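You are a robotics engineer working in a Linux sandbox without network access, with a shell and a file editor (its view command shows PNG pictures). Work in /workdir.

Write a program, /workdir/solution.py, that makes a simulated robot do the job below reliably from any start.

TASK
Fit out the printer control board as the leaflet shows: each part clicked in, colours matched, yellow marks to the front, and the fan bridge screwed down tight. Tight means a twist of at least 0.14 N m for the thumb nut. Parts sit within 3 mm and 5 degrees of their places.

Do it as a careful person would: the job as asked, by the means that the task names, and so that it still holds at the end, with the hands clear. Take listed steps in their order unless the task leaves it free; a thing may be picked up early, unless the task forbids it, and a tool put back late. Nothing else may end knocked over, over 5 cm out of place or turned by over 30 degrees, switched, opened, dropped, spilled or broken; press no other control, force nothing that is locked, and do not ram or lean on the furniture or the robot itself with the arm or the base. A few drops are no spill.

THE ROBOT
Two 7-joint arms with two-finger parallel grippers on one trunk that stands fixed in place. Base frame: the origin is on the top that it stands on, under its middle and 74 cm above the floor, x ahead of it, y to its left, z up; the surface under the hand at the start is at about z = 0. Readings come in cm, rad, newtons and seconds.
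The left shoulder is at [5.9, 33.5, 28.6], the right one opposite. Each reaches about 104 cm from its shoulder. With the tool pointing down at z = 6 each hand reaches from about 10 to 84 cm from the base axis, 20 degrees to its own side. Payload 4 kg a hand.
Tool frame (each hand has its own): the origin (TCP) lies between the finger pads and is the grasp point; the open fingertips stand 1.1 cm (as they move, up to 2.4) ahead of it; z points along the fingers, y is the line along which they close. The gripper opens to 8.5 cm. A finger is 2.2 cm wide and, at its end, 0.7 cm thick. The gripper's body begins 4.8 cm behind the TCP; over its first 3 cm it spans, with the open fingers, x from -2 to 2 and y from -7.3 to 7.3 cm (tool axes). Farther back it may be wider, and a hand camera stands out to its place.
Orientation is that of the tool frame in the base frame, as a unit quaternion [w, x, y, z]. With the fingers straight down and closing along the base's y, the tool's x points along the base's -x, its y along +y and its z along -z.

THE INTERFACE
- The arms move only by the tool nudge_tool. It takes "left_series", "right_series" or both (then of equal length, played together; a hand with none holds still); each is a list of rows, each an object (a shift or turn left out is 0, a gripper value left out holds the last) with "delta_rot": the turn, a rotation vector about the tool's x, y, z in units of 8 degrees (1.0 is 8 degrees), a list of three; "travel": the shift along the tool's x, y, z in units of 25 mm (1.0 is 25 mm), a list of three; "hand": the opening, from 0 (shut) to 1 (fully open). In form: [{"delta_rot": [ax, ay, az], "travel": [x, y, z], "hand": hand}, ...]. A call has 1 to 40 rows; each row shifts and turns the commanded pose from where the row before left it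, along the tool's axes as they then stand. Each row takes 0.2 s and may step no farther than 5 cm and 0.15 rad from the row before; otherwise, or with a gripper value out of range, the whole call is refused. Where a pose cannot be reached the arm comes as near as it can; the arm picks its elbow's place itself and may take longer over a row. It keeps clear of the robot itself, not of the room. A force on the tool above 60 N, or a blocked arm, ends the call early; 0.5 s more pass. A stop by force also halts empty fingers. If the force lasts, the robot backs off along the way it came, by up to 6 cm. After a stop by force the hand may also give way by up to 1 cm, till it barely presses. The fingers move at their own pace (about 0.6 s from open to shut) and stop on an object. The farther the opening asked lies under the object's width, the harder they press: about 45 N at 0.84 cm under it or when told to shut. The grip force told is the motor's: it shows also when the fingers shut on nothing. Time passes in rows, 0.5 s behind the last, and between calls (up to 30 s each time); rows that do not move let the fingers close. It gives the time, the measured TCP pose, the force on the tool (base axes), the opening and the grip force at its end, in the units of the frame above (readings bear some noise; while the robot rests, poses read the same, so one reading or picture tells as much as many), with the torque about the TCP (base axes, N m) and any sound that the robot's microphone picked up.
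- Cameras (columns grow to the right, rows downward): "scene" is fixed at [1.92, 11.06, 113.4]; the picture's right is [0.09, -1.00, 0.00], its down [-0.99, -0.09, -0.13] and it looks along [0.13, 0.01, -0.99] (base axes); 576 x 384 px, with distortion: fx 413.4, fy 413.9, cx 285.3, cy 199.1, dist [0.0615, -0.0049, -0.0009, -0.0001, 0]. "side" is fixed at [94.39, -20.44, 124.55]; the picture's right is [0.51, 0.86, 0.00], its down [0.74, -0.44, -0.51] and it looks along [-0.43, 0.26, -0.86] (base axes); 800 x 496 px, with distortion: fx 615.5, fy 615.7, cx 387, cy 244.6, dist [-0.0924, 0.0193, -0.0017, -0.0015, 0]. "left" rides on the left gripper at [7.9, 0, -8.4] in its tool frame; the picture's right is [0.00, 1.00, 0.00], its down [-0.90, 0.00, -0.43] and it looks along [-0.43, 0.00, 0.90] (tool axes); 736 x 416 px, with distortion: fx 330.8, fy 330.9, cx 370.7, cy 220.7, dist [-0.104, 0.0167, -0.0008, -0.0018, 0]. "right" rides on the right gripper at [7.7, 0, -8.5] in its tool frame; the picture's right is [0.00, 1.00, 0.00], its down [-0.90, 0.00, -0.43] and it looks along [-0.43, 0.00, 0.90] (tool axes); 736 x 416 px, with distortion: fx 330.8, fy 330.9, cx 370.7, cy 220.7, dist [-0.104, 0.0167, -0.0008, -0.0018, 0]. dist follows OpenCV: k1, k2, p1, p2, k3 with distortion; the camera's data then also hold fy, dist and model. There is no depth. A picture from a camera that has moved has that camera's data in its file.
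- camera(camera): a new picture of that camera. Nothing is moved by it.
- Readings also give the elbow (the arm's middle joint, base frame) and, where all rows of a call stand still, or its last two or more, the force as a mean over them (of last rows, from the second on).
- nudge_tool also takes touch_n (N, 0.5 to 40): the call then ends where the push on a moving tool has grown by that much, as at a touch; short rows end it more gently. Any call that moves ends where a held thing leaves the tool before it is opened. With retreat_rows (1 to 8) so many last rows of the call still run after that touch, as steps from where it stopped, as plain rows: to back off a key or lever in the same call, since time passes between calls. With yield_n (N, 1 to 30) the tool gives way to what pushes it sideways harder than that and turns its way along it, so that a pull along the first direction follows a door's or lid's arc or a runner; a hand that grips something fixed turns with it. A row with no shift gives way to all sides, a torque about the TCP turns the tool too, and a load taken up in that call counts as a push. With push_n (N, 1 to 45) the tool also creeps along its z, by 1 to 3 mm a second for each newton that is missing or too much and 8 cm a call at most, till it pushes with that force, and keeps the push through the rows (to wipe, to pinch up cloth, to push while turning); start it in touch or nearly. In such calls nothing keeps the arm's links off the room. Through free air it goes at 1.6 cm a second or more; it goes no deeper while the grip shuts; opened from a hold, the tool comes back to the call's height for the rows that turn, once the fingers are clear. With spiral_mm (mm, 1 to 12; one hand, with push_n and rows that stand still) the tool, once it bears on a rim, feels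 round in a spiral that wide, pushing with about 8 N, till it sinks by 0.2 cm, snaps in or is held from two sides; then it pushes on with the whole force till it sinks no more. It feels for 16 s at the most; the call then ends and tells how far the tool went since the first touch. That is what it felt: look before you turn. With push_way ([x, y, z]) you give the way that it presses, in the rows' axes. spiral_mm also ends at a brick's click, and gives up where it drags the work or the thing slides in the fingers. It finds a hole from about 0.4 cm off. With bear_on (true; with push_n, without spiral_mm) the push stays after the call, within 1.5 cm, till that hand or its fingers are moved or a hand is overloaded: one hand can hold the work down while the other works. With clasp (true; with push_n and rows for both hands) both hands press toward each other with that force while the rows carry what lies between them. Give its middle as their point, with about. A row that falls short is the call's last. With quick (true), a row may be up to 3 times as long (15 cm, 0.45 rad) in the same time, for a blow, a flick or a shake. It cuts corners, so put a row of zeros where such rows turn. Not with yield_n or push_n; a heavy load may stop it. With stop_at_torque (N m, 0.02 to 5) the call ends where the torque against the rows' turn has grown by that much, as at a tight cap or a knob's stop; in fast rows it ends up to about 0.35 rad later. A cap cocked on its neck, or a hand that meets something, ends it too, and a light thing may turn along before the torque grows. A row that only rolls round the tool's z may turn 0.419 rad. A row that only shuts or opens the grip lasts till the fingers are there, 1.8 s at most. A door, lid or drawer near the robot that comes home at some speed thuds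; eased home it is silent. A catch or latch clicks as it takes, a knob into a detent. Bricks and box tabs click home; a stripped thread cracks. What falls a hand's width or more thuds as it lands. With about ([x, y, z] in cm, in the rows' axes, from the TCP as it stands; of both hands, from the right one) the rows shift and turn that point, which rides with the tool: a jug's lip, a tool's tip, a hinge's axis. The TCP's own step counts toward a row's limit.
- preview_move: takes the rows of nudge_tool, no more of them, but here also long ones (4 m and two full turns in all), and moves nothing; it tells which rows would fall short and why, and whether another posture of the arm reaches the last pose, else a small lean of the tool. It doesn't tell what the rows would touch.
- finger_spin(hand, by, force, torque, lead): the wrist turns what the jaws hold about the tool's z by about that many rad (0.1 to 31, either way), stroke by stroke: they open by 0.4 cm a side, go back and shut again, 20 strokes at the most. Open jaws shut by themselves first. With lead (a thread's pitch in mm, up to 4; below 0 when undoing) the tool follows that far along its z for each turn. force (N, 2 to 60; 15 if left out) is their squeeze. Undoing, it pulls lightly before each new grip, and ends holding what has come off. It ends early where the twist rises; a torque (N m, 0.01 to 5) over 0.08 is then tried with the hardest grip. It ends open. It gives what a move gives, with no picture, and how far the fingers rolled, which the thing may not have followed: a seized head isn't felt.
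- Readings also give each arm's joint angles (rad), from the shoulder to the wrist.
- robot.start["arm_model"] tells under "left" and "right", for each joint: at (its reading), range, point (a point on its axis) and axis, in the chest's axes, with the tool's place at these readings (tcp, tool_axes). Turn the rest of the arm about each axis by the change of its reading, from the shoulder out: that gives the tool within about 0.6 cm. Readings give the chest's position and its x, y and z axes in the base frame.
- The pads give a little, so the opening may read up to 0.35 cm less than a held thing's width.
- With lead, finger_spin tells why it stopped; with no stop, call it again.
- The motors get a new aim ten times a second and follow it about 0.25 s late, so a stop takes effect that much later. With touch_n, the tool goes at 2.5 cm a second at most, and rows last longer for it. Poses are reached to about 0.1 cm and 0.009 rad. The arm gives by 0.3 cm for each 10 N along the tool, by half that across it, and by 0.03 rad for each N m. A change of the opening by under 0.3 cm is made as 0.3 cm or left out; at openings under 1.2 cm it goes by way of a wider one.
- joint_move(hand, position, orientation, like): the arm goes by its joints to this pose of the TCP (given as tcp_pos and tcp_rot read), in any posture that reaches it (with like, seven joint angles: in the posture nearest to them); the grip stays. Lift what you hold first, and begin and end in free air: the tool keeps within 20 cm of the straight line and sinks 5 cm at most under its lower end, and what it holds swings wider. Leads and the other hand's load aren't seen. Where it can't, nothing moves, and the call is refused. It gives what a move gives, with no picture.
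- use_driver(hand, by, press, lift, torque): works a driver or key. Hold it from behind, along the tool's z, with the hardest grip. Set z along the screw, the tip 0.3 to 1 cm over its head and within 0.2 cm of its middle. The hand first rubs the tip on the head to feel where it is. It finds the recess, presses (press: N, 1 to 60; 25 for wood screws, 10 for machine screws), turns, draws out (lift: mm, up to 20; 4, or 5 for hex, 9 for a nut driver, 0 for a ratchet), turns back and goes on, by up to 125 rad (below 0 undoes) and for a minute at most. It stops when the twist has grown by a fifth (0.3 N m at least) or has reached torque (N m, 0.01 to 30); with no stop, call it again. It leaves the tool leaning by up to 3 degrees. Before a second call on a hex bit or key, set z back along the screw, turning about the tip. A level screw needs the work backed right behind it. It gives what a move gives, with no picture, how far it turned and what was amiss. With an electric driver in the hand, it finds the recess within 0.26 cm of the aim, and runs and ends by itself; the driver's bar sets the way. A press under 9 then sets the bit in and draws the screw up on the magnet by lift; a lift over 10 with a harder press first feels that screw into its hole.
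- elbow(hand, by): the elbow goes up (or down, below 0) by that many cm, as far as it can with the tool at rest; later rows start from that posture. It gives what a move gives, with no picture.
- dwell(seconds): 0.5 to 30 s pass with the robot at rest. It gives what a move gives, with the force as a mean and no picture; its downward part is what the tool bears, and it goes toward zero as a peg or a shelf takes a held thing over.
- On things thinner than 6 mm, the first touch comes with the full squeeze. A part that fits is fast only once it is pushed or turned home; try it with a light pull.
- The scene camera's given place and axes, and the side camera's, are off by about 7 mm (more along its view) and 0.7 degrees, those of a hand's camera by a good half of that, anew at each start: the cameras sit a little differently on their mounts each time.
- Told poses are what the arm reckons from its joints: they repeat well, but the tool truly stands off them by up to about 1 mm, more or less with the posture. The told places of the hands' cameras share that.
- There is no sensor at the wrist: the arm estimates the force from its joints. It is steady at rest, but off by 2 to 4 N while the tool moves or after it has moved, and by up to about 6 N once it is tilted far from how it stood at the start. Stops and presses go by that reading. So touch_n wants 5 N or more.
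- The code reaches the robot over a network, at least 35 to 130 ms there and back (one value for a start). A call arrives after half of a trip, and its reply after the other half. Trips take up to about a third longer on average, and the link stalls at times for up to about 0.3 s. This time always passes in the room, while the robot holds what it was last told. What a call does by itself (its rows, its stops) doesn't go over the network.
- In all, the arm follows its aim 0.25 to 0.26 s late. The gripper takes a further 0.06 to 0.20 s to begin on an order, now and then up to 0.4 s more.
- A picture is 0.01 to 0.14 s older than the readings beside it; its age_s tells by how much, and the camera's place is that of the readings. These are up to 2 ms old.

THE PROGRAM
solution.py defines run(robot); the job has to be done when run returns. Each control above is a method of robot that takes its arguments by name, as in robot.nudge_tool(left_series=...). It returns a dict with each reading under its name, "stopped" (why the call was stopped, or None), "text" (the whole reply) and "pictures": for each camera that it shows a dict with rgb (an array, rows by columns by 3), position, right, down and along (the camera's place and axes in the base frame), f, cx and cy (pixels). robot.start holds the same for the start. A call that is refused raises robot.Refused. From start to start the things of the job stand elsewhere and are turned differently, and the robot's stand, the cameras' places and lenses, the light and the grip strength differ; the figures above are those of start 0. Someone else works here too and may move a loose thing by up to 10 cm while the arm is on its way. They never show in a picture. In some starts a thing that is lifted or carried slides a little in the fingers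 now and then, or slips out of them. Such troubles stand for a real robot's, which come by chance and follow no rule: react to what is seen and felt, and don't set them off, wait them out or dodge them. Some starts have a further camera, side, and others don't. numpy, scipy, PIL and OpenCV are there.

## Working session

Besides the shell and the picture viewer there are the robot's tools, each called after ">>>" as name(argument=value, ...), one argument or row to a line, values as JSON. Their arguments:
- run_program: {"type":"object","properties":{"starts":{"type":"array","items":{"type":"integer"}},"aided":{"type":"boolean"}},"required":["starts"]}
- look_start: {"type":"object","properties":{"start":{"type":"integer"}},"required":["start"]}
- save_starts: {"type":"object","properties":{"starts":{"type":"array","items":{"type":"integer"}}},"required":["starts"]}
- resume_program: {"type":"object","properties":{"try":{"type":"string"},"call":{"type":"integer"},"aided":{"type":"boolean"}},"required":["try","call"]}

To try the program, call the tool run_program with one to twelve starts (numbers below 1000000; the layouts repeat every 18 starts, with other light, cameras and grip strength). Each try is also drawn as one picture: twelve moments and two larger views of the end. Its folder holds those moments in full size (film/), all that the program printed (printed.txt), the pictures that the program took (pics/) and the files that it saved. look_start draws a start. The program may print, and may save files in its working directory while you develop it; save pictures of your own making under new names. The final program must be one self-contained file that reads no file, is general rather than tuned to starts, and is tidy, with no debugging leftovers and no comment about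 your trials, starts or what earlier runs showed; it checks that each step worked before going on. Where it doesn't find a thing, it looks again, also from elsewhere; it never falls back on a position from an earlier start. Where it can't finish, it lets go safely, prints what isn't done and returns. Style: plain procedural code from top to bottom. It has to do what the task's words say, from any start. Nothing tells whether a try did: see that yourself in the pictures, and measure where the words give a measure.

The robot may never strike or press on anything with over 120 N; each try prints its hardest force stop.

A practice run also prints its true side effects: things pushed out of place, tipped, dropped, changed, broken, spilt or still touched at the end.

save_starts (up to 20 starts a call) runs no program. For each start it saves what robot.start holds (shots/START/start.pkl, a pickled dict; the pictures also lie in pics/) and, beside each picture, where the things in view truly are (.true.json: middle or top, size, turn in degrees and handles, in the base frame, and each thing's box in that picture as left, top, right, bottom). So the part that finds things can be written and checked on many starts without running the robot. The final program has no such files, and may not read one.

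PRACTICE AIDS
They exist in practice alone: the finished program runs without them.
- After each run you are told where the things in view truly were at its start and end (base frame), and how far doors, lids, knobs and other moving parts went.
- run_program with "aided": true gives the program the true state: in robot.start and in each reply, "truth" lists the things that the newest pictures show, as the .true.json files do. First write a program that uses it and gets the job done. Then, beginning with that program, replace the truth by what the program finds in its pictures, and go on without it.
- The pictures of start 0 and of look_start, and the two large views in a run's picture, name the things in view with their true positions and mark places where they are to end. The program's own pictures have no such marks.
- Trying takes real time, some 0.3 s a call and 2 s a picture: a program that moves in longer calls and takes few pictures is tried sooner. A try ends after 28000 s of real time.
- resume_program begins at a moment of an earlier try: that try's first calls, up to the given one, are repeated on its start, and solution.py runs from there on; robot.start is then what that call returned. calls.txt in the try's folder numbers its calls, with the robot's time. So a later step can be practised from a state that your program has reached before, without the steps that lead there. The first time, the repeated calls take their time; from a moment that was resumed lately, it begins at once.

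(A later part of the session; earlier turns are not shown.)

```bash
cd /workdir/dev; cat src/34_locate.py src/35_scene.py src/42_cell.py
```

```text
def middle_of(thing):
    return np.mean(bounds(thing), 0)


def turn_onto(a, b):
    """The least turn that takes one direction onto another."""
    axis = np.cross(a, b)
    if np.linalg.norm(axis) < 1e-6:
        axis = 1e-9 * np.cross(a, np.eye(3)[np.abs(a).argmin()])
    return turn(unit(axis) * np.arccos(np.clip(a @ b, -1, 1)))


def resting_ways(thing):
    """The directions in the thing's frame that may point down when it rests on a level top."""
    if "ways" not in thing.cache:
        hull = ConvexHull(corners_of(thing))
        ways = []
        for normal in hull.equations[:, :3]:
            face = hull.simplices[hull.equations[:, :3] @ normal > 0.9999]
            plane = turn_onto(normal, Z)[:2].T
            outline = cv2.convexHull((hull.points[face.ravel()] @ plane).astype(np.float32))
            if cv2.pointPolygonTest(outline, tuple(middle_of(thing) @ plane), True) > 0.02 and \
                    all(normal @ way < 0.999 for way in ways):
                ways.append(normal)
        thing.cache["ways"] = np.array(ways)
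    return thing.cache["ways"]


def corners_of(thing):
    square = np.array(list(itertools.product((-1, 1), repeat=3)))
    circle = np.array([(np.cos(a), np.sin(a), z) for a in np.arange(24) * np.pi / 12 for z in (-1, 1)])
    return np.concatenate([middle + half * (circle if is_round else square)
                           for middle, half, is_round in zip(thing.middle, thing.half, thing.round)
                           if half[2] > 0.03])


def distinct(thing, frames, count):
    """The first few of the poses that differ from each other."""
    kept = []
    for frame in frames:
        if len(kept) < count and not any(is_like(thing, frame, other, 0.5, 0.45) for other in kept):
            kept.append(frame)
    return kept


def is_like(thing, a, b, distance, angle):
    """Whether two poses put a thing in the same place, a ring's turn about its axis aside."""
    along = abs(a[:3, 2] @ b[:3, 2]) if is_reversible(thing) else a[:3, 2] @ b[:3, 2]
    apart = np.arccos(np.clip(along, -1, 1)) if is_ring(thing) else angle_between(a[:3, :3], b[:3, :3])
    return apart < angle and np.linalg.norm(carry(a, middle_of(thing)) - carry(b, middle_of(thing))) < distance


def search_part(thing, views, centre, slack, known):
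    """A few likely poses of a small thing near a point, by its colours alone, with their scores."""
    middle = middle_of(thing)
    radius = np.linalg.norm(bounds(thing)[1] - middle)
    closeups = [evidence(view, centre, radius + 1.5 * slack + 0.5, known) for view in views]
    corners, ground = corners_of(thing).astype(np.float32), ground_under(centre, known) - 0.1

    def score(frames):
        sunk = np.maximum(ground - (frames[:, 2, :3].astype(np.float32) @ corners.T).min(1) - frames[:, 2, 3], 0)
        return region_score(thing, frames, closeups)[0] - 10 * sunk ** 2 * len(views)

    downs = np.array([-Z, Z, X, unit(X - Z)]) if is_ring(thing) else np.r_[np.eye(3), -np.eye(3)]
    rots = (yaws(14)[:, None] @ np.array([turn_onto(down, -Z) for down in downs])).reshape(-1, 3, 3)
    frames, values = climb(score, pose(rots, centre - rots @ middle), middle,
                           [0.6 * slack, 0.6 * slack, 0.4, 0.3, 0.3, 0.3], 8, 9, 10)
    return distinct(thing, frames[values > values[0] - 0.2 * abs(values[0]) - 0.1], 3), closeups


def settled(thing, frame, known):
    """The pose close by in which the thing rests on the level top under it, or None."""
    ways, middle = resting_ways(thing) @ frame[:3, :3].T, middle_of(thing)
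    rot = turn_onto(ways[ways[:, 2].argmin()], -Z) @ frame[:3, :3]
    level = pose(rot, carry(frame, middle) - rot @ middle)
    above = carry(frame, middle) + 0.5 * Z
    top = above[2] - paint_along(TABLE, pose(), above, -Z[None], known)[0][0]
    drop = carry(level, corners_of(thing))[:, 2].min() - top
    return shift(z=-drop) @ level if abs(drop) < 0.6 else None


def judge(thing, frame, matches, closeups):
    """How well a pose fits: its colours, for each unit of the area that the thing usually shows, and its edges."""
    usual = surface_of(thing)[2].sum(1).mean() * sum(c.weight * c.share for c in closeups)
    colours, edges = region_score(thing, frame[None], closeups)[0][0] / (usual + 1e-6), edge_agreement(matches, frame)
    return Record(frame=frame, matches=matches, colours=colours, edges=edges, value=colours + 1.5 * edges,
                  amount=colours * surface_of(thing)[2].sum(1).mean())


def edge_step(thing):
    return np.linalg.norm(np.subtract(*bounds(thing))) / 45 + 0.04


def room_around(thing, frame, known, table):
    points = carry(frame, hull_points(thing))
    return room_clearance(known, points[None], np.zeros(len(points)), table)[0]


def polish(thing, frame, views, closeups, known):
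    """The better of the free and the resting fit from a pose; a thing only stays askew where it leans on another."""
    step = edge_step(thing)
    free = judge(thing, *fit_edges(thing, frame, views, (4, 2, 2), step, known=known), closeups)
    level = settled(thing, free.frame, known)
    if level is None:
        return free
    resting = judge(thing, *fit_edges(thing, level, views, (4, 2, 2), step, FLAT * 0.5 + 1e-5, np.eye(3), known), closeups)
    resting.value += 0.2 if room_around(thing, free.frame, known, False) < 0.3 else 0.8
    return max(free, resting, key=lambda fit: fit.value)


def half_turned(frame):
    return frame @ pose(turn(np.pi * Z))


def mark_seen(thing, frame, views):
    """How much more like yellow than like its body a thing looks where its mark should be; 0 if that is hidden."""
    mark, contrasts = thing.paint == YELLOW, []
    points = carry(frame, thing.middle[mark] + thing.half[mark] * (np.outer(np.linspace(-0.8, 0.8, 9), X) + Z))
    for view in views:
        eye, (pixel, depth) = camera_pose(view)[:3, 3], project(view, points)
        shown = in_picture(view, pixel, depth, 1) & (unit(eye - points) @ frame[:3, 2] > 0.3) & \
            (paint_along(thing, frame, eye, unit(points - eye), view.hiders)[1] == YELLOW)
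        odds = paint_odds(sample(view.image, pixel[None])[0] * view.gain)[shown]
        odds = np.log(odds + 0.1 * odds[:, VAGUE, None])
        contrasts += list(odds[:, YELLOW] - odds[:, thing.paint[0]])
    return sum(contrasts) / (len(contrasts) + 3)


def look_alikes(thing, frame):
    """The poses that are most easily taken for the given one: it is turned over about the middle of its body."""
    if is_ring(thing):
        return [frame @ pose(turn(np.pi * X), 2 * middle_of(thing))]
    body = thing.paint == thing.paint[0]
    centre = ((thing.middle - thing.half)[body].min(0) + (thing.middle + thing.half)[body].max(0)) / 2
    return [frame @ pose(rot, centre - rot @ centre) for rot in turn(np.pi * np.eye(3))]


def locate_part(thing, views, centre, slack, known, earlier):
    """The best fit of a small thing near a point, where it had an earlier pose."""
    guesses, closeups = search_part(thing, views, centre, slack, known)
    fits = [polish(thing, guess, views, closeups, known) for guess in guesses + [earlier]]
    best = max(fits, key=lambda fit: fit.value)
    fits += [polish(thing, guess, views, closeups, known) for guess in look_alikes(thing, best.frame)]
    return max(fits, key=lambda fit: fit.value)


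HALF_TURN = np.arange(0, 180, 4) * DEG


def best_level_fit(thing, frames, views, known, lean=pose()):
    """Refine guesses for a thing that stands level by its edges. Gives the best and how well its edges agree."""
    fits = [(None, 0.0)]
    for frame in frames:
        showing = best_views(views, frame[:3, 3], known, 6)
        frame, matches = fit_edges(thing, frame @ lean, showing, (7, 4, 2, 2), 0.4,
                                   FLAT * [1, 1, 0, 0, 0, 0.1] + 1e-5, np.eye(3), known)
        fits.append((frame @ inverse(lean), edge_agreement(matches, frame, 150)))
    log("      level fits", [(f[0][:2, 3].round().tolist(), round(f[1], 2)) for f in fits[1:]])  #DBG
    return max(fits, key=lambda fit: fit[1])


def find_board(views, evidence_map):
    """The board's pose to about a centimetre, or None."""
    found = [(100, None)]
    for frame in stamp(layer(evidence_map, "board"), BOARD, "board", HALF_TURN, 3):
        frame = shift(z=BOARD_HEIGHT) @ frame
        score = scorer(BOARD, best_views(views, frame[:3, 3], [], 4), frame[:3, 3], 18, [])
        frames, values = climb(score, np.array([frame, half_turned(frame)]), np.zeros(3), FLAT * [1, 1, 0, 0, 0, 0.05], 2)
        found.append((values[0], frames[0]))
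    log("board", [round(f[0]) for f in found])  #DBG
    return max(found, key=lambda f: f[0])[1]


def find_leaflet(views, evidence_map, board):
    """The pose of the leaflet's foot, which stands behind the board and faces it."""
    front = shape([box("vague", 0, 4, 0, 0.5, 42, 8), box("open", 0, 14, 0, 0.5, 48, 12)])
    behind = np.abs(carry(inverse(board), GRID) - 25 * Y).max(2) < 40
    angles = np.arctan2(board[1, 0], board[0, 0]) + np.arange(-12, 13, 1.5) * DEG
    frames = stamp(np.clip(layer(evidence_map, "vague"), -1, 1) * behind, front, "vague", angles, 2)
    return best_level_fit(LEAFLET, [f @ shift(x) for f in frames for x in (-0.8, 0, 0.8)], views, [], LEAFLET_LEAN)


def locate_bridge(thing, views, evidence_map, known):
    """The best fit of the fan bridge, which may lie askew on something, or None."""
    middle, fits = middle_of(thing), []
    for frame in stamp(layer(evidence_map, "teal"), thing, "teal", HALF_TURN, 1):
        views = best_views(views, carry(frame, middle), known, 5)
        closeups = [evidence(view, carry(frame, middle), 13, known) for view in views]
        starts = np.array([frame @ pose(turn(a * X), z * Z) for a in (-0.4, 0, 0.4) for z in (0.2, 1.4, 4)])
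        frames = climb(lambda f: region_score(thing, f, closeups)[0], starts, middle, [0.5] * 3 + [0.1, 0.1, 0.05], 3)[0]
        frames = np.r_[frames, frames[:1] @ pose(turn(np.pi * X), 0.4 * Z)]
        fits += [judge(thing, *fit_edges(thing, f, views, (5, 3, 2, 2), 0.25, known=known), closeups) for f in frames]
    return max(fits, key=lambda fit: fit.value, default=None)


def find_rest(views, evidence_map, bridge, known):
    """The pose of the bridge's wooden rest: under the bridge if that lies level and raised, else near it; or None."""
    frames = [pose(turn(np.arctan2(bridge[1, 0], bridge[0, 0]) * Z), bridge[:3, 3] * [1, 1, 0])]
    under = bridge[2, 2] > 0.998 and abs(bridge[2, 3] - bounds(REST)[1][2]) < 0.25
    if not under:
        near = np.linalg.norm(GRID - bridge[:3, 3], axis=2) < 25
        frames += stamp(layer(evidence_map, "pale") * near, REST, "pale", HALF_TURN, 2)
    frame, agreement = best_level_fit(REST, [f @ shift(x) for f in frames for x in (-1.2, 0, 1.2)], views, known)
    log("rest", under, agreement, frame[:3, 3])  #DBG
    return frame if agreement > 0.15 else frames[0] if under else None


def leftover(thing, frame, views, known):
    """The area close around a fitted part, in its own usual area, that neither it nor the known things explain.

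    It counts for less on the board, which is glossy and full of small print."""
    centre, radius = carry(frame, middle_of(thing)), np.linalg.norm(np.subtract(*bounds(thing))) / 2 + 0.9
    gains = [evidence(view, centre, radius, known + [(thing, frame)]).gain[:, VAGUE] for view in views]
    area = np.median([np.clip(gain - 0.5, 0, 1).mean() for gain in gains]) * 4 * radius ** 2
    return area / surface_of(thing)[2].sum(1).mean() * (0.3 if ground_under(centre, known) else 1)


def worth(thing, fit, views, known, table):
    """How convincing a fit is as a whole; the real part gets about 2 or more.

    It lies within the table's edges, and it neither floats nor sinks into anything."""
    centre, room = carry(fit.frame, middle_of(thing)), room_around(thing, fit.frame, known, True)
    lowest = carry(fit.frame, corners_of(thing))[:, 2].min() - ground_under(centre, known)
    rests = np.clip(min(1.5 - room, 2 + 2 * room, 2.5 + 4 * lowest, within_table(table, centre) / 4), 0, 1)
    return fit.amount * (0.3 + fit.edges) * max(0.0, 1 - leftover(thing, fit.frame, views, known)) * rests


def find_parts(parts, views, evidence_map, known, table):
    """Give each of the small parts the best fitting place at which none of the others fits better."""
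    found = []
    for thing in {id(p.thing): p.thing for p in parts}.values():
        main = PAINT_NAMES[thing.paint[0]]
        plain = main in ("white", "navy", "black")
        level = np.maximum(layer(evidence_map, main, "black" if plain else main), 0)
        level = cv2.GaussianBlur(level, (0, 0), 1.2) - 1.3 * cv2.GaussianBlur(level, (0, 0), 4)
        for cell in tops_of(level, 1.5, 12 if plain else 8):
            centre = GRID[cell] + ground_under(GRID[cell], known) * Z
            showing = best_views(views, centre, known, 3)
            guesses, closeups = search_part(thing, showing, centre, 0.8, known) if showing else ([], [])
            if guesses and judge(thing, guesses[0], [], closeups).colours > 0.35 and \
                    leftover(thing, guesses[0], showing, known) < 1.2:
                fit = polish(thing, guesses[0], showing, closeups, known)
                doubts = sum(np.linalg.norm(carry(fit.frame, middle_of(thing)) - place) < 1.5
                             for part in parts if part.thing is thing for place in part.ruled_out)
                found.append((worth(thing, fit, showing, known, table) * 0.6 ** doubts, thing, fit.frame))
    for value, thing, frame in sorted(found, key=lambda f: -f[0]):
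        waiting = [p for p in parts if p.thing is thing and p.frame is None]
        taken = any(np.linalg.norm(centre_of(p) - carry(frame, middle_of(thing))) < 1.1
                    for p in parts if p.frame is not None)
        log("   candidate", [p.name for p in parts if p.thing is thing][0], value, carry(frame, middle_of(thing)), "" if waiting and not taken else "spare") if value > 1.5 and not taken else None  #DBG
        if waiting and not taken and value > 1.5:
            waiting[0].frame = frame


def centre_of(part):
    return carry(part.frame, middle_of(part.thing))


def find_clutter(views, evidence_map, known):
    """Whatever else stands on the table, as columns as high as no view sees the table through them."""
    foreign = layer(evidence_map, "vague") > 0.5
    for thing, frame in known:
        foreign[foreign] = distance_to(thing, carry(inverse(frame), GRID[foreign])) > 1.2
    heights = np.zeros(foreign.shape, np.float32)
    if foreign.any():
        columns = GRID[foreign][:, None] + np.outer(np.arange(0, 28, 1.5), Z)
        solid = np.ones(columns.shape[:2], bool)
        for view in views:
            pixel, depth = project(view, columns)
            odds = paint_odds(sample(view.image, pixel) * view.gain)
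            solid &= ~(in_picture(view, pixel, depth, 1) & (odds[..., WOOD] > 2 * odds[..., VAGUE]))
        heights[foreign] = 1.5 * solid.cumprod(1).sum(1)
    heights *= cv2.morphologyEx(np.sign(heights), cv2.MORPH_OPEN, np.ones((3, 3)))
    heights, places = cv2.dilate(heights, np.ones((3, 3)))[1::3, 1::3], GRID[1::3, 1::3]
    count, labels = cv2.connectedComponents((heights > 0).astype(np.uint8))
    return [(shape([box("vague", x, y, 0, height + 0.8, 1.5, 1.5)
                    for (x, y, _), height in zip(places[labels == k], heights[labels == k])]), pose())
            for k in range(1, count)]


def make_parts():
    """The parts in the leaflet's order, each with its place on the board and the turns that leave it the same."""
    same = np.eye(4)[None]
    either_way = pose(yaws(2))
    rows = [(colour + " stepper driver", driver_shape(colour), (x, 3.8, SOCKET_TOP), same)
            for colour, x in DRIVER_PLACES.items()]
    rows += [("relay", relay_shape(), (3.0, -0.8, SOCKET_TOP), same),
             ("processor module", processor_shape(), (-1.4, -2.2, SOCKET_TOP), same),
             ("red fuse", fuse_shape("red"), (-7.2, -0.8, SOCKET_TOP), either_way),
             ("blue fuse", fuse_shape("blue"), (-7.2, -4.4, SOCKET_TOP), either_way),
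             ("orange terminal block", terminal_shape("orange", 1.51), (7.8, -4.8, 1.0), same),
             ("green terminal block", terminal_shape("green", 2.03), (3.4, -4.8, 1.0), same)]
    spacer, nut, any_way = spacer_shape(), nut_shape(), pose(yaws(8))
    either_end = np.r_[any_way, any_way @ pose(turn(np.pi * X), 3.4 * Z)]
    rows += [(name + " spacer", spacer, (x, 3.8, 0), either_end) for name, x in (("left", -9.2), ("right", 9.2))]
    rows += [("fan bridge", bridge_shape(), (0, 3.8, 3.4), either_way)]
    rows += [(name + " thumb nut", nut, (x, 3.8, 3.8), any_way) for name, x in (("left", -9.2), ("right", 9.2))]
    return [Record(name=name, thing=thing, place=shift(*place), turns=turns, frame=None, fitted=False,
                   last_place=None, ruled_out=[], failed_grips=[], misses=0, failed_picks=0, set_downs=0,
                   aside=np.zeros(3))
            for name, thing, place, turns in rows]


def make_cell(robot):
    """All that is known about the robot and the table. Until it has been seen, the table counts as piled high."""
    hands = [make_hand(name, robot.start) for name in ("left", "right")]
    trunk = [rod("vague", 0, 0, 0, 5, 10), box("vague", -2, 0, 5, 11, 19, 6.4)]
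    for hand in hands:
        trunk += [rod("vague", *hand.points[0, :2], 0, 18, 9.4),
                  box("vague", hand.points[0, 0] - 4, hand.points[0, 1], 0, 10, 4, 6)]
    unseen = shape([box("vague", 58, 0, 0, 26.5, 70, 200), box("vague", 0, 80, 0, 26.5, 50, 56),
                    box("vague", 0, 0, 0, 7, 50, 200)])
    mast = shape([box("vague", 0, 0, 0, 130, 6.5, 4)]), pose(turn(-12.3 * DEG * Y), (0, 0, 9))
    cell = Record(robot=robot, hands=hands, parts=make_parts(), furniture={"trunk": (shape(trunk), pose()), "mast": mast},
                  clutter=[(unseen, pose())], table=(np.full(2, 100.0), pose()), clicks=0, setbacks=0,
                  random=np.random.default_rng(0))
    note_readings(cell, robot.start)
    for hand in hands:
        hand.camera = inverse(hand.tool) @ make_view(robot.start["pictures"][hand.name], hand.mount).told
    return cell
```

```bash
cd /workdir/dev; cat src/40_arm.py src/41_moves.py
```

```text
# ---------------------------------------------------------------- the arms

FULL_GAP = 8.5
ARM_BALLS = [(1, 1, 3, 0.0, 7.0)] + [(1, 1, 3, t, 6.3) for t in (0.12, 0.24, 0.36, 0.48)] + \
    [(2, 1, 3, t, 6.0) for t in (0.6, 0.73, 0.86)] + [(3, 3, 5, 0.0, 7.2)] + \
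    [(3, 3, 5, t, 5.6) for t in (0.17, 0.33)] + [(4, 3, 5, t, 4.9) for t in (0.47, 0.6, 0.73, 0.86)] + \
    [(5, 5, 6, 0.0, 5.9), (5, 5, 6, 0.25, 5.2), (5, 5, 6, 0.5, 4.4), (6, 5, 6, 0.75, 4.4)]
UPPER_ARM, WRIST = 7, 15
HAND_BALLS = np.array([(0, 0, -14.8, 4.4), (0, 0, -12, 4.4), (0, 1.9, -8.3, 2.9), (0, -1.9, -8.3, 2.9),
                       (0, 0, -6.2, 2.3), (8.1, 0, -9.6, 2.6), (5.4, 0, -11, 1.5), (-4.1, 0, -9, 2.1),
                       (-4.1, 0, -10.9, 2.1)] + [(5.5, y, -14.8, 2.6) for y in (-3, -1, 1, 3)])


def make_hand(name, start):
    model = start["arm_model"][name]
    chest = pose(np.array(start["chest axes"], float).T, np.array(start["chest position"], float))
    points = carry(chest, np.array(model["point"], float))
    link, first, last, share, radius = (np.array(column) for column in zip(*ARM_BALLS))
    tool_axes = Rotation.from_matrix(np.array(model["tool_axes"], float).T).as_matrix()
    return Record(name=name, axes=unit(np.array(model["axis"], float)) @ chest[:3, :3].T, points=points,
                  at=np.array(model["at"], float), limits=np.array(model["range"], float).T,
                  home=chest @ pose(tool_axes, np.array(model["tcp"], float)), side=np.sign(points[0, 1]),
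                  ball_link=link, ball_radius=radius,
                  ball_home=points[first] + share[:, None] * (points[last] - points[first]),
                  mount=np.zeros(6), gains=[], held=None)


def link_frames(hand, joints):
    rots = turn(hand.axes * (joints - hand.at)[..., None])
    steps = pose(rots, hand.points - (rots @ hand.points[..., None])[..., 0])
    return np.stack(list(itertools.accumulate(np.swapaxes(steps, 0, 1), np.matmul)), 1)


def tool_at(hand, joints):
    return link_frames(hand, np.atleast_2d(joints))[:, 6] @ hand.home


def strain(hand, joints):
    """How near each joint is to an end of its range: 0 when far, -1 or 1 at the lower or upper end."""
    zone = np.array([0.8, 0.5, 0.8, 0.4, 0.8, 0.4, 0.6])
    return np.clip(1 - (hand.limits[1] - joints) / zone, 0, 2) - np.clip(1 - (joints - hand.limits[0]) / zone, 0, 2)


def solve_arm(hand, targets, seeds, rounds=12, wrap=False):
    """Joint angles near the seeds that put the tool at the targets, and whether they do."""
    joints = np.array(seeds, float)
    for step in range(rounds + 1):
        frames = link_frames(hand, joints)
        tool = frames[:, 6] @ hand.home
        error = np.c_[(targets[:, :3, 3] - tool[:, :3, 3]) / 30,
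                      turn_vector(targets[:, :3, :3] @ np.swapaxes(tool[:, :3, :3], 1, 2))]
        size = np.linalg.norm(error, axis=1, keepdims=True)
        if step == rounds:
            return joints, (size[:, 0] < 0.004) & (np.abs(strain(hand, joints)).max(1) < 0.85)
        axes = (frames[..., :3, :3] @ hand.axes[..., None])[..., 0]
        points = (frames[..., :3, :3] @ hand.points[..., None])[..., 0] + frames[..., :3, 3]
        slope = np.concatenate([np.cross(axes, tool[:, None, :3, 3] - points) / 30, axes], 2)
        ease = -0.2 * strain(hand, joints) * (step < rounds - 3)
        want = error * np.minimum(1, 0.8 / (size + 1e-9)) - (ease[:, None] @ slope)[:, 0]
        square = np.swapaxes(slope, 1, 2) @ slope + (1e-4 + 0.03 * np.minimum(size, 1))[..., None] * np.eye(6)
        joints = joints + ease + (slope @ np.linalg.solve(square, want[..., None]))[..., 0]
        if wrap:
            joints[:, ::2] = (joints[:, ::2] + np.pi) % (2 * np.pi) - np.pi
        joints[:, 1::2] = np.clip(joints[:, 1::2], *hand.limits[:, 1::2])


def postures(hand, targets, kinds=4):
    """Several postures for each target: the target's index and the joint angles of each."""
    if not hasattr(hand, "seeds"):
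        random = np.random.default_rng(0)
        seeds = random.uniform([-2.6, -0.5, -1.6, 0.3, -2.2, -1.9, 0], [2.6, 1.5, 1.6, 2.5, 2.2, 1.9, 0], (30000, 7))
        frames = link_frames(hand, seeds)
        hand.seeds = seeds[carry(frames[:, 2], hand.points[3:4])[:, 0, 2] > 45]
        hand.seed_tools = tool_at(hand, hand.seeds)
    keys = [np.c_[t[:, :3, 3] - 31 * t[:, :3, 2], 25 * t[:, :3, 2]] for t in (targets, hand.seed_tools)]
    apart = (keys[1] ** 2).sum(1) - 2 * keys[0] @ keys[1].T + 25 * (hand.seeds[:, [2, 4]] ** 2).sum(1)
    nearest = np.argpartition(apart, kinds - 1, axis=1)[:, :kinds - 1]
    seeds = np.concatenate([np.tile(hand.joints, (len(targets), 1, 1)), hand.seeds[nearest]], 1).reshape(-1, 7)
    index = np.repeat(np.arange(len(targets)), kinds)
    rest = np.swapaxes(tool_at(hand, seeds)[:, :3, :3], 1, 2) @ targets[index, :3, :3]
    roll = np.arctan2(rest[:, 1, 0] - rest[:, 0, 1], rest[:, 0, 0] + rest[:, 1, 1])
    seeds[:, 6] += roll * np.sign(hand.axes[6] @ hand.home[:3, 2])
    joints, reached = solve_arm(hand, targets[index], seeds, 16, wrap=True)
    return index[reached], joints[reached]


def hand_balls(gap, held=None):
    """Balls (x, y, z, radius) in the tool's frame that cover the hand and what it holds."""
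    tip, face = finger_tip(gap), gap / 2
    finger = [(x, face + 0.35, tip - 0.35 - 0.6 * k, 0.35) for x in (-0.75, -0.25, 0.25, 0.75) for k in range(6)]
    finger += [(x, face + y, tip, 0) for x in (-1.1, -0.37, 0.37, 1.1) for y in (0, 0.7)]
    finger += [(x, face + 0.95, tip - 1.0 - 0.7 * k, 0.4) for x in (-0.38, 0.38) for k in range(4)]
    finger += [(x, face + y, tip - z, r) for x in (-0.7, 0.7)
               for y, z, r in ((0.9, 4.5, 1.1), (2.3, 4.9, 1.1), (0.3, 6.5, 1.4))]
    finger += [(0, (face + 2.6) * (1 - t) + 5.6 * t, (tip - 5) * (1 - t) - 6.8 * t, 1.9) for t in (0.35, 0.7, 1)]
    balls = [HAND_BALLS, finger, np.array(finger) * [1, -1, 1, 1]]
    if held is not None:
        thing, in_hand = held
        balls.append(np.c_[carry(in_hand, hull_points(thing)), np.full(len(hull_points(thing)), 0.05)])
    return np.concatenate(balls)


def hull_points(thing):
    """A few points spread over the thing's edges."""
    if "hull" not in thing.cache:
        solid, place, _ = edge_points(thing, 50 * X, 0.25)
        points = thing.middle[solid] + thing.half[solid] * place
        chosen = list(np.unique((points @ sphere_points(40).T).argmax(0)))
        apart = np.linalg.norm(points[:, None] - points[chosen], axis=2).min(1)
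        while apart.max() > 0.5 and len(chosen) < 70:
            chosen.append(apart.argmax())
            apart = np.minimum(apart, np.linalg.norm(points - points[chosen[-1]], axis=1))
        thing.cache["hull"] = points[chosen]
    return thing.cache["hull"]


def load_of(hand):
    return None if hand.held is None else (hand.held.thing, hand.held.in_hand)


def arm_balls(hand, joints, balls):
    """Middles (postures x balls x 3) and radii of the balls that cover the arm, then the hand."""
    frames = link_frames(hand, np.atleast_2d(joints))
    links = frames[:, hand.ball_link]
    middles = (links[..., :3, :3] @ hand.ball_home[..., None])[..., 0] + links[..., :3, 3]
    return (np.concatenate([middles, carry(frames[:, 6] @ hand.home, balls[:, :3])], 1),
            np.r_[hand.ball_radius, balls[:, 3]])


def room_clearance(things, middles, radii, table=True, limit=4.0):
    """The least distance (up to the limit) from each set of balls to the table and the things."""
    flat, flat_radii = middles.reshape(-1, 3), np.tile(radii, len(middles))
    least = np.minimum(flat[:, 2] - flat_radii, limit) if table else np.full(len(flat), limit)
    x, y, z = np.ascontiguousarray(flat.T)
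    for thing, frame in things:
        low, high = bounds(thing)
        centre, half = carry(frame, (low + high) / 2), np.abs(frame[:3, :3]) @ (high - low) / 2
        outside = np.maximum(np.maximum(np.abs(x - centre[0]) - half[0], np.abs(y - centre[1]) - half[1]),
                             np.abs(z - centre[2]) - half[2])
        near = np.flatnonzero(outside - flat_radii < least)
        if len(near):
            apart = distance_to(thing, (flat[near] - frame[:3, 3]) @ frame[:3, :3])
            least[near] = np.minimum(least[near], apart - flat_radii[near])
    return least.reshape(len(middles), len(radii)).min(1)


def ball_clearance(middles, radii, others, other_radii):
    """The least distance between two sets of balls, set by set."""
    a, b = middles.astype(np.float32), others.astype(np.float32)
    square = (a * a).sum(2)[:, :, None] + (b * b).sum(2)[:, None] - 2 * a @ np.swapaxes(b, 1, 2)
    return (np.sqrt(np.maximum(square, 0)) - (radii[:, None] + other_radii).astype(np.float32)).min((1, 2))


def arm_clearance(hand, joints, balls, things, other_arm=None):
    middles, radii = arm_balls(hand, joints, balls)
    own_foot = hand.points[0] + np.outer([-12, -8, -4, 0, 4, 8], Z)
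    other_foot = own_foot * [1, -1, 1]
    least = np.minimum.reduce([
        room_clearance(things, middles[:, 2:], radii[2:]),
        ball_clearance(middles[:, WRIST:], radii[WRIST:], middles[:, :UPPER_ARM], radii[:UPPER_ARM]),
        ball_clearance(middles[:, WRIST:], radii[WRIST:], own_foot[None], np.full(6, 4.9)),
        ball_clearance(middles, radii, other_foot[None], np.linspace(4.9, 9, 6))])
    if other_arm is not None:
        least = np.minimum(least, ball_clearance(middles, radii, *other_arm))
    return least


def arm_shapes(hand):
    """Rods that stand for an arm's links where they hide things from a camera."""
    frames = link_frames(hand, hand.joints[None])[0]
    chain = [carry(frames[k], hand.points[k]) for k in (1, 3, 5)] + [carry(hand.tool, -12 * Z)]
    return [(shape([rod("vague", 0, 0, -4, np.linalg.norm(b - a) + 4, width)]), pose(turn_onto(Z, unit(b - a)), a))
            for a, b, width in zip(chain, chain[1:], (12, 10.5, 9))]


# ---------------------------------------------------------------- moving

class Slipped(Exception):
    """A held part has left the fingers."""


def note_readings(cell, reply):
    for hand in cell.hands:
        if hand.name + "_tcp_pos" in reply:
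            w, x, y, z = reply[hand.name + "_tcp_rot"]
            hand.tool = pose(Rotation.from_quat([x, y, z, w]).as_matrix(), np.array(reply[hand.name + "_tcp_pos"]))
            hand.joints = np.array(reply[hand.name + "_joint angles"], float)
            hand.gap = reply[hand.name + "_finger_gap"]
            hand.force = np.array(reply[hand.name + "_contact_force"], float)
    log_reply(cell, reply)  #DBG
    cell.clicks += any(sound in str(reply.get("heard")) for sound in ("snap", "click"))
    for hand in cell.hands:
        if hand.held is not None and hand.gap < 0.12:
            forget(hand.held, hand.tool[:3, 3] * [1, 1, 0])
            hand.held = None
            raise Slipped
    return reply


def forget(part, last_place):
    part.frame, part.last_place, part.failed_grips = None, last_place, []


def rows_through(start, poses, step=4.8, sweep=0.145):
    """Rows that lead the tool from a pose through others, in steps no longer than given."""
    rows = []
    for end in poses:
        change = inverse(start) @ end
        vector = turn_vector(change[:3, :3])
        count = int(np.ceil(max(np.linalg.norm(change[:3, 3]) / step, np.linalg.norm(vector) / sweep, 1e-6)))
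        for k in range(count):
            rows.append({"travel": (change[:3, 3] @ turn(vector * k / count) / count / 2.5).tolist(),
                         "delta_rot": (vector / count / (8 * DEG)).tolist()})
        start = end
    return rows


def play(cell, hand, rows, **options):
    """Send rows to one arm, 40 at a time, till they are done or a call is stopped."""
    for first in range(0, len(rows), 40):
        reply = note_readings(cell, cell.robot.nudge_tool(**{hand.name + "_series": rows[first:first + 40]}, **options))
        if reply["stopped"]:
            if hand.held is not None:
                note_readings(cell, cell.robot.dwell(seconds=0.6))
            break
    return reply


def slide(cell, hand, *poses, step=2.5, **options):
    """Move the tool along straight lines through the poses and let it come to rest."""
    return play(cell, hand, rows_through(hand.tool, poses, step) + [{}, {}], **options)


def settle(cell, hand, target):
    """Take out what is left between the tool and its target after a move."""
    for _ in range(2):
        if not is_near(hand.tool, target, 0.07, 0.006):
            slide(cell, hand, target)


def set_gap(cell, hand, gap):
    return play(cell, hand, [{"hand": float(np.clip(gap / FULL_GAP, 0, 1))}])


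def other_of(cell, hand):
    return cell.hands[hand is cell.hands[0]]


def arm_now(hand):
    return arm_balls(hand, hand.joints, hand_balls(hand.gap, load_of(hand)))


def known_things(cell, without=None):
    """The furniture and every part that is not in a hand, as (thing, pose) pairs."""
    return list(cell.furniture.values()) + [(p.thing, p.frame) for p in cell.parts if p.frame is not None
                                            and p is not without and all(h.held is not p for h in cell.hands)]


def obstacles(cell, without=None):
    return [(t, f) for t, f in known_things(cell, without) if bounds(t)[1][2] > 0.1] + cell.clutter


def fill_path(waypoints, step=0.05):
    pieces = [np.linspace(a, b, int(np.abs(b - a).max() / step) + 2)[1:] for a, b in zip(waypoints, waypoints[1:])]
    return np.concatenate([[waypoints[0]]] + pieces)


def path_is_clear(hand, path, balls, things, other_arm, at_ends, margin):
    """Whether a path keeps its distance, which may shrink only close to its ends."""
    moved = np.r_[0, np.cumsum(np.abs(np.diff(path, axis=0)).max(1))] * 2 * margin
    needed = np.minimum(margin, np.minimum(at_ends[0] + moved, at_ends[1] + moved[-1] - moved) - 0.3)
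    return all((arm_clearance(hand, path[2::every], balls, things, other_arm) >= needed[2::every]).all()
               for every in (6, 1) if len(path) > 2)


def way_out(hand, joints, balls, things, other_arm):
    """Postures that lead step by step from a tight one to where there is more room."""
    steps = [joints]
    for length in (2, 3, 5, 7):
        tools = pose(at=length * sphere_points(30)) @ tool_at(hand, steps[-1])
        moved, reached = solve_arm(hand, tools, np.tile(steps[-1], (len(tools), 1)), 7)
        room = arm_clearance(hand, moved, balls, things, other_arm) + 0.1 * tools[:, 2, 3]
        if reached.any():
            steps.append(moved[reached][room[reached].argmax()])
    return steps[1:]


def overhang(cell, hand, joints):
    """A charge for postures that reach out past the table's edges, where the room is not known."""
    middles, radii = arm_balls(hand, joints, np.array([(0, 0, -3, 7.0)]))
    return (np.maximum(radii - within_table(cell.table, middles) - 8, 0).max(1) / 5) ** 2


def hazard(cell, places):
    """How bad it would be to lose a part at these places.

    From high up it bounces far, near an edge it is gone, and on the board it is hard to get at."""
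    heights, on_board = places[..., 2], np.abs(carry(inverse(cell.board), places)[..., :2]) - bounds(BOARD)[1][:2]
    return (heights / 15) ** 2 + 3 * np.clip((heights + 12 - within_table(cell.table, places)) / 10, 0, 3) + \
        1.5 * np.clip(0.5 - on_board.max(-1) / 6, 0, 1)


def route_cost(cell, hand, route):
    path = fill_path(route, 0.2)
    load = 0 if hand.held is None else hazard(cell, tool_at(hand, path)[:, :3, 3]).mean()
    return np.linalg.norm(np.diff(route, axis=0), axis=1).sum() * (1 + load) + 0.3 * overhang(cell, hand, path).max()


def low_routes(hand, ends):
    """Routes between two postures on which the tool keeps to a straight or bowed line, a little above its ends."""
    shares = np.linspace(0, 1, 9)[:, None]
    seeds, (first, last) = ends[0] + shares * (ends[1] - ends[0]), tool_at(hand, ends)
    rots = np.array([tool_at(hand, seeds)[:, :3, :3],
                     first[:3, :3] @ turn(shares * turn_vector(first[:3, :3].T @ last[:3, :3]))])
    way = (last - first)[:3, 3]
    bow = np.sin(np.pi * shares) * unit(np.cross(Z, way) + 1e-6)
    lines = np.array([first[:3, 3] + shares * way + up * Z + side * bow
                      for up in (0, 4, 9, 15) for side in (0, 8, -8, 16, -16)])
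    targets = pose(rots[:, None], lines).reshape(-1, 4, 4)
    joints, reached = solve_arm(hand, targets, np.tile(seeds, (len(targets) // len(seeds), 1)))
    joints, reached = joints.reshape(-1, len(seeds), 7), reached.reshape(-1, len(seeds))
    return [list(route[good]) for route, good in zip(joints, reached)]


def plan_path(cell, hand, goal, balls, things, other_arm):
    """Waypoints in joint space from the present posture to the goal, or None."""
    ends = np.array([hand.joints, goal])
    tools, at_ends = tool_at(hand, ends), arm_clearance(hand, ends, balls, things, other_arm)
    if at_ends[1] < 0:
        return None
    stages, random = [[[], []]], np.random.default_rng(1)
    for back, up in ((0, 6), (5, 5), (4, 14), (6, 26)):
        raised = pose(at=up * Z) @ tools @ shift(z=-back)
        joints, reached = solve_arm(hand, raised, ends)
        stages.append([[joints[k]] if reached[k] else stages[-1][k] for k in (0, 1)])
    low = [] if hand.held is None else low_routes(hand, ends)
    for margin in (2.0, 1.0):
        routes = low + [a[0] + b[1] for a, b in itertools.product(stages, stages)]
        for _ in range(40):
            stage = stages[random.integers(len(stages))]
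            middle = ends.mean(0) * [1, 0.5, 1, 0.8, 1, 1, 1] + random.normal(0, 0.45, 7)
            routes.append(stage[0] + [np.clip(middle, hand.limits[0] + 0.2, hand.limits[1] - 0.2)] + stage[1])
        routes = {np.array(route).tobytes(): np.array([ends[0]] + route + [goal]) for route in routes}
        for route in sorted(routes.values(), key=lambda r: route_cost(cell, hand, r)):
            if path_is_clear(hand, fill_path(route), balls, things, other_arm, at_ends, margin):
                return route
        out, into = (way_out(hand, end, balls, things, other_arm) for end in ends)
        stages = [[out, into[::-1]]] + [[out, stage[1]] for stage in stages[:2]] + [[s[0], into[::-1]] for s in stages[:2]]
    return None


def thin_out(tools, step):
    """The fewest of the poses that can follow each other as single rows no longer than the step."""
    kept = [0]
    for k in range(2, len(tools)):
        change = inverse(tools[kept[-1]]) @ tools[k]
        if np.linalg.norm(change[:3, 3]) > step or angle_between(change[:3, :3], np.eye(3)) > 0.145:
            kept.append(k - 1)
    return tools[kept[1:] + [len(tools) - 1]]


def rows_fall_short(cell, hand, poses):
    poses = np.asarray(poses)[np.unique(np.linspace(0, len(poses) - 1, 40).round().astype(int))]
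    reply = cell.robot.preview_move(**{hand.name + "_series": rows_through(hand.tool, poses, 400, 3)})
    if "short" in reply["text"]: log("preview", reply["text"][:260])  #DBG
    return "short" in reply["text"]


def follow(cell, hand, route, target, onward=()):
    """Drive along a route in joint space to the target: by rows where they get there, else by joints."""
    start, tools = hand.tool, thin_out(tool_at(hand, fill_path(route, 0.01)), 4.8 if hand.held is None else 3.2)
    tools[-1] = target
    if not rows_fall_short(cell, hand, list(tools) + list(onward)):
        reply = slide(cell, hand, *tools, step=4.9)
    else:
        for joints in fill_path(route, 1.2)[1:]:
            tool = tool_at(hand, joints)[0]
            x, y, z, w = Rotation.from_matrix(tool[:3, :3]).as_quat()
            try:
                reply = note_readings(cell, cell.robot.joint_move(
                    hand=hand.name, position=tool[:3, 3].tolist(), orientation=[w, x, y, z], like=joints.tolist()))
            except cell.robot.Refused as refusal:
                log("joint_move refused", refusal)  #DBG
                return False
            if reply["stopped"]:
                break
    if reply["stopped"] and hand.held is None:
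        shy_away(cell, hand, np.concatenate([[start], tools]))
    return not reply["stopped"] and is_near(hand.tool, target, 0.6, 0.05)


def shy_away(cell, hand, tools):
    """After meeting something unknown on the way: go back a bit, and keep away from there from now on."""
    stop = np.linalg.norm(tools[:, :3, 3] - hand.tool[:3, 3], axis=1).argmin()
    ahead = carry(tools[min(stop + 1, len(tools) - 1)], -5 * Z)
    cell.clutter.append((shape([rod("vague", *ahead[:2], 0, ahead[2], 8)]), pose()))
    slide(cell, hand, *tools[max(stop - 4, 0):max(stop, 1)][::-1])


def is_near(a, b, distance, angle):
    return np.linalg.norm(a[:3, 3] - b[:3, 3]) < distance and angle_between(a[:3, :3], b[:3, :3]) < angle


def effort(cell, hand, joints):
    """Roughly the seconds that it takes to get into postures, plus charges for strained joints and for overhang."""
    away = np.abs(joints - hand.joints) * [2.2, 2.2, 2.0, 1.8, 1.6, 1.4, 1.3]
    return np.linalg.norm(away, axis=-1) + 3 * (strain(hand, joints) ** 2).sum(-1) + overhang(cell, hand, joints)


def make_way(cell, hand, sweep):
    """Move an idle arm as clear as may be of the balls that the other arm will sweep through; whether it can move."""
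    balls, things = hand_balls(hand.gap, load_of(hand)), obstacles(cell)
    here = hand.tool[:3, 3]
    places = [here + [x, hand.side * y, z] for x in (-10, 0, 10) for y in (0, 12, 25) for z in (6, 16)]
    places += [(x, hand.side * y, 30) for x, y in ((40, 25), (40, 45), (30, 65), (10, 75), (-15, 70))]
    rolls = [turn(a * Z) @ DOWN for a in np.arange(4) * np.pi / 2] + [hand.tool[:3, :3]]
    targets = np.array([pose(rot, np.array(place, float)) for place in places for rot in rolls])
    index, joints = postures(hand, targets, 2)
    middles, radii = arm_balls(hand, joints, balls)
    movable = (radii > 2) & (np.arange(len(radii)) > 2)
    apart = ball_clearance(middles[:, movable], radii[movable], *sweep)
    costs = effort(cell, hand, joints) + 5 * np.maximum(6 - apart, 0)
    free = (k for k in np.argsort(costs) if arm_clearance(hand, joints[k], balls, things)[0] > 3.5)
    for k in itertools.islice(free, 5):
        route = plan_path(cell, hand, joints[k], balls, things, arm_now(other_of(cell, hand)))
        if route is not None and follow(cell, hand, route, targets[index[k]]):
            return True
    return False


def way_home(hand):
    """Balls that cover about the space through which an arm gets back to its own side."""
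    middles, radii = arm_balls(hand, hand.joints, HAND_BALLS)
    return np.concatenate([middles + hand.side * y * Y for y in range(0, 50, 10)], 1), np.tile(radii, 5)


def go(cell, hand, joints, target, onward=(), may_shoo=True):
    """Bring the tool to the target in the given posture; the other arm makes way if it has to."""
    other = other_of(cell, hand)
    balls, things = hand_balls(hand.gap, load_of(hand)), obstacles(cell)
    route = plan_path(cell, hand, joints, balls, things, None if may_shoo else arm_now(other))
    if route is None:
        log("      no route", hand.name, may_shoo, arm_clearance(hand, np.array([hand.joints, joints]), balls, things))  #DBG
        return False
    if may_shoo:
        beyond = solve_arm(hand, np.array(onward), np.tile(joints, (len(onward), 1)))[0] if len(onward) else []
        middles, radii = arm_balls(hand, fill_path(list(route) + list(beyond), 0.12), balls)
        sweep = middles[:, radii > 1].reshape(1, -1, 3), np.tile(radii[radii > 1] + 2.0, len(middles))
        if ball_clearance(*arm_now(other), *sweep)[0] < 2:
            if not make_way(cell, other, sweep) and make_way(cell, hand, way_home(other)):
                make_way(cell, other, sweep)
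            route = plan_path(cell, hand, joints, balls, things, arm_now(other))
            if route is None: log("      no route after making way", hand.name)  #DBG
    return route is not None and follow(cell, hand, route, target, onward)


def go_near(cell, hand, target, may_shoo=True):
    """Go to a target close by without changing the kind of posture."""
    joints, reached = solve_arm(hand, target[None], hand.joints[None])
    return reached[0] and go(cell, hand, joints[0], target, may_shoo=may_shoo)


def reaches(hand, poses, things, balls, least=0.0):
    """Postures for runs of tool poses (runs x poses) that go through without the arm touching anything.

    Gives the index of the run and the posture at its first pose for each."""
    if not len(poses):
        return np.zeros(0, int), np.zeros((0, 7))
    index, joints = postures(hand, poses[:, 0])
    good, onward = np.ones(len(index), bool), joints
    for k in range(poses.shape[1] if len(index) else 0):
        if k:
            onward, reached = solve_arm(hand, poses[index, k], onward, 7)
            good &= reached
        good &= arm_clearance(hand, onward, balls, things) > least
    return index[good], joints[good]


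def go_to_best(cell, options, may_shoo=True):
    """Go to the cheapest of (hand, targets, costs) options that is in reach. Gives the hand and target."""
    choices, things = [], obstacles(cell)
    for hand, targets, costs in options:
        index, joints = postures(hand, targets)
        if len(index):
            clear = arm_clearance(hand, joints, hand_balls(hand.gap, load_of(hand)), things) > 1.0
            totals = np.broadcast_to(costs, len(targets))[index] + effort(cell, hand, joints)
            choices += [(totals[k], hand, joints[k], targets[index[k]]) for k in np.flatnonzero(clear)]
    for _, hand, joints, target in sorted(choices, key=lambda c: c[0])[:8]:
        if go(cell, hand, joints, target, may_shoo=may_shoo):
            return hand, target
        if len(obstacles(cell)) != len(things):
            break
    return None, None
```

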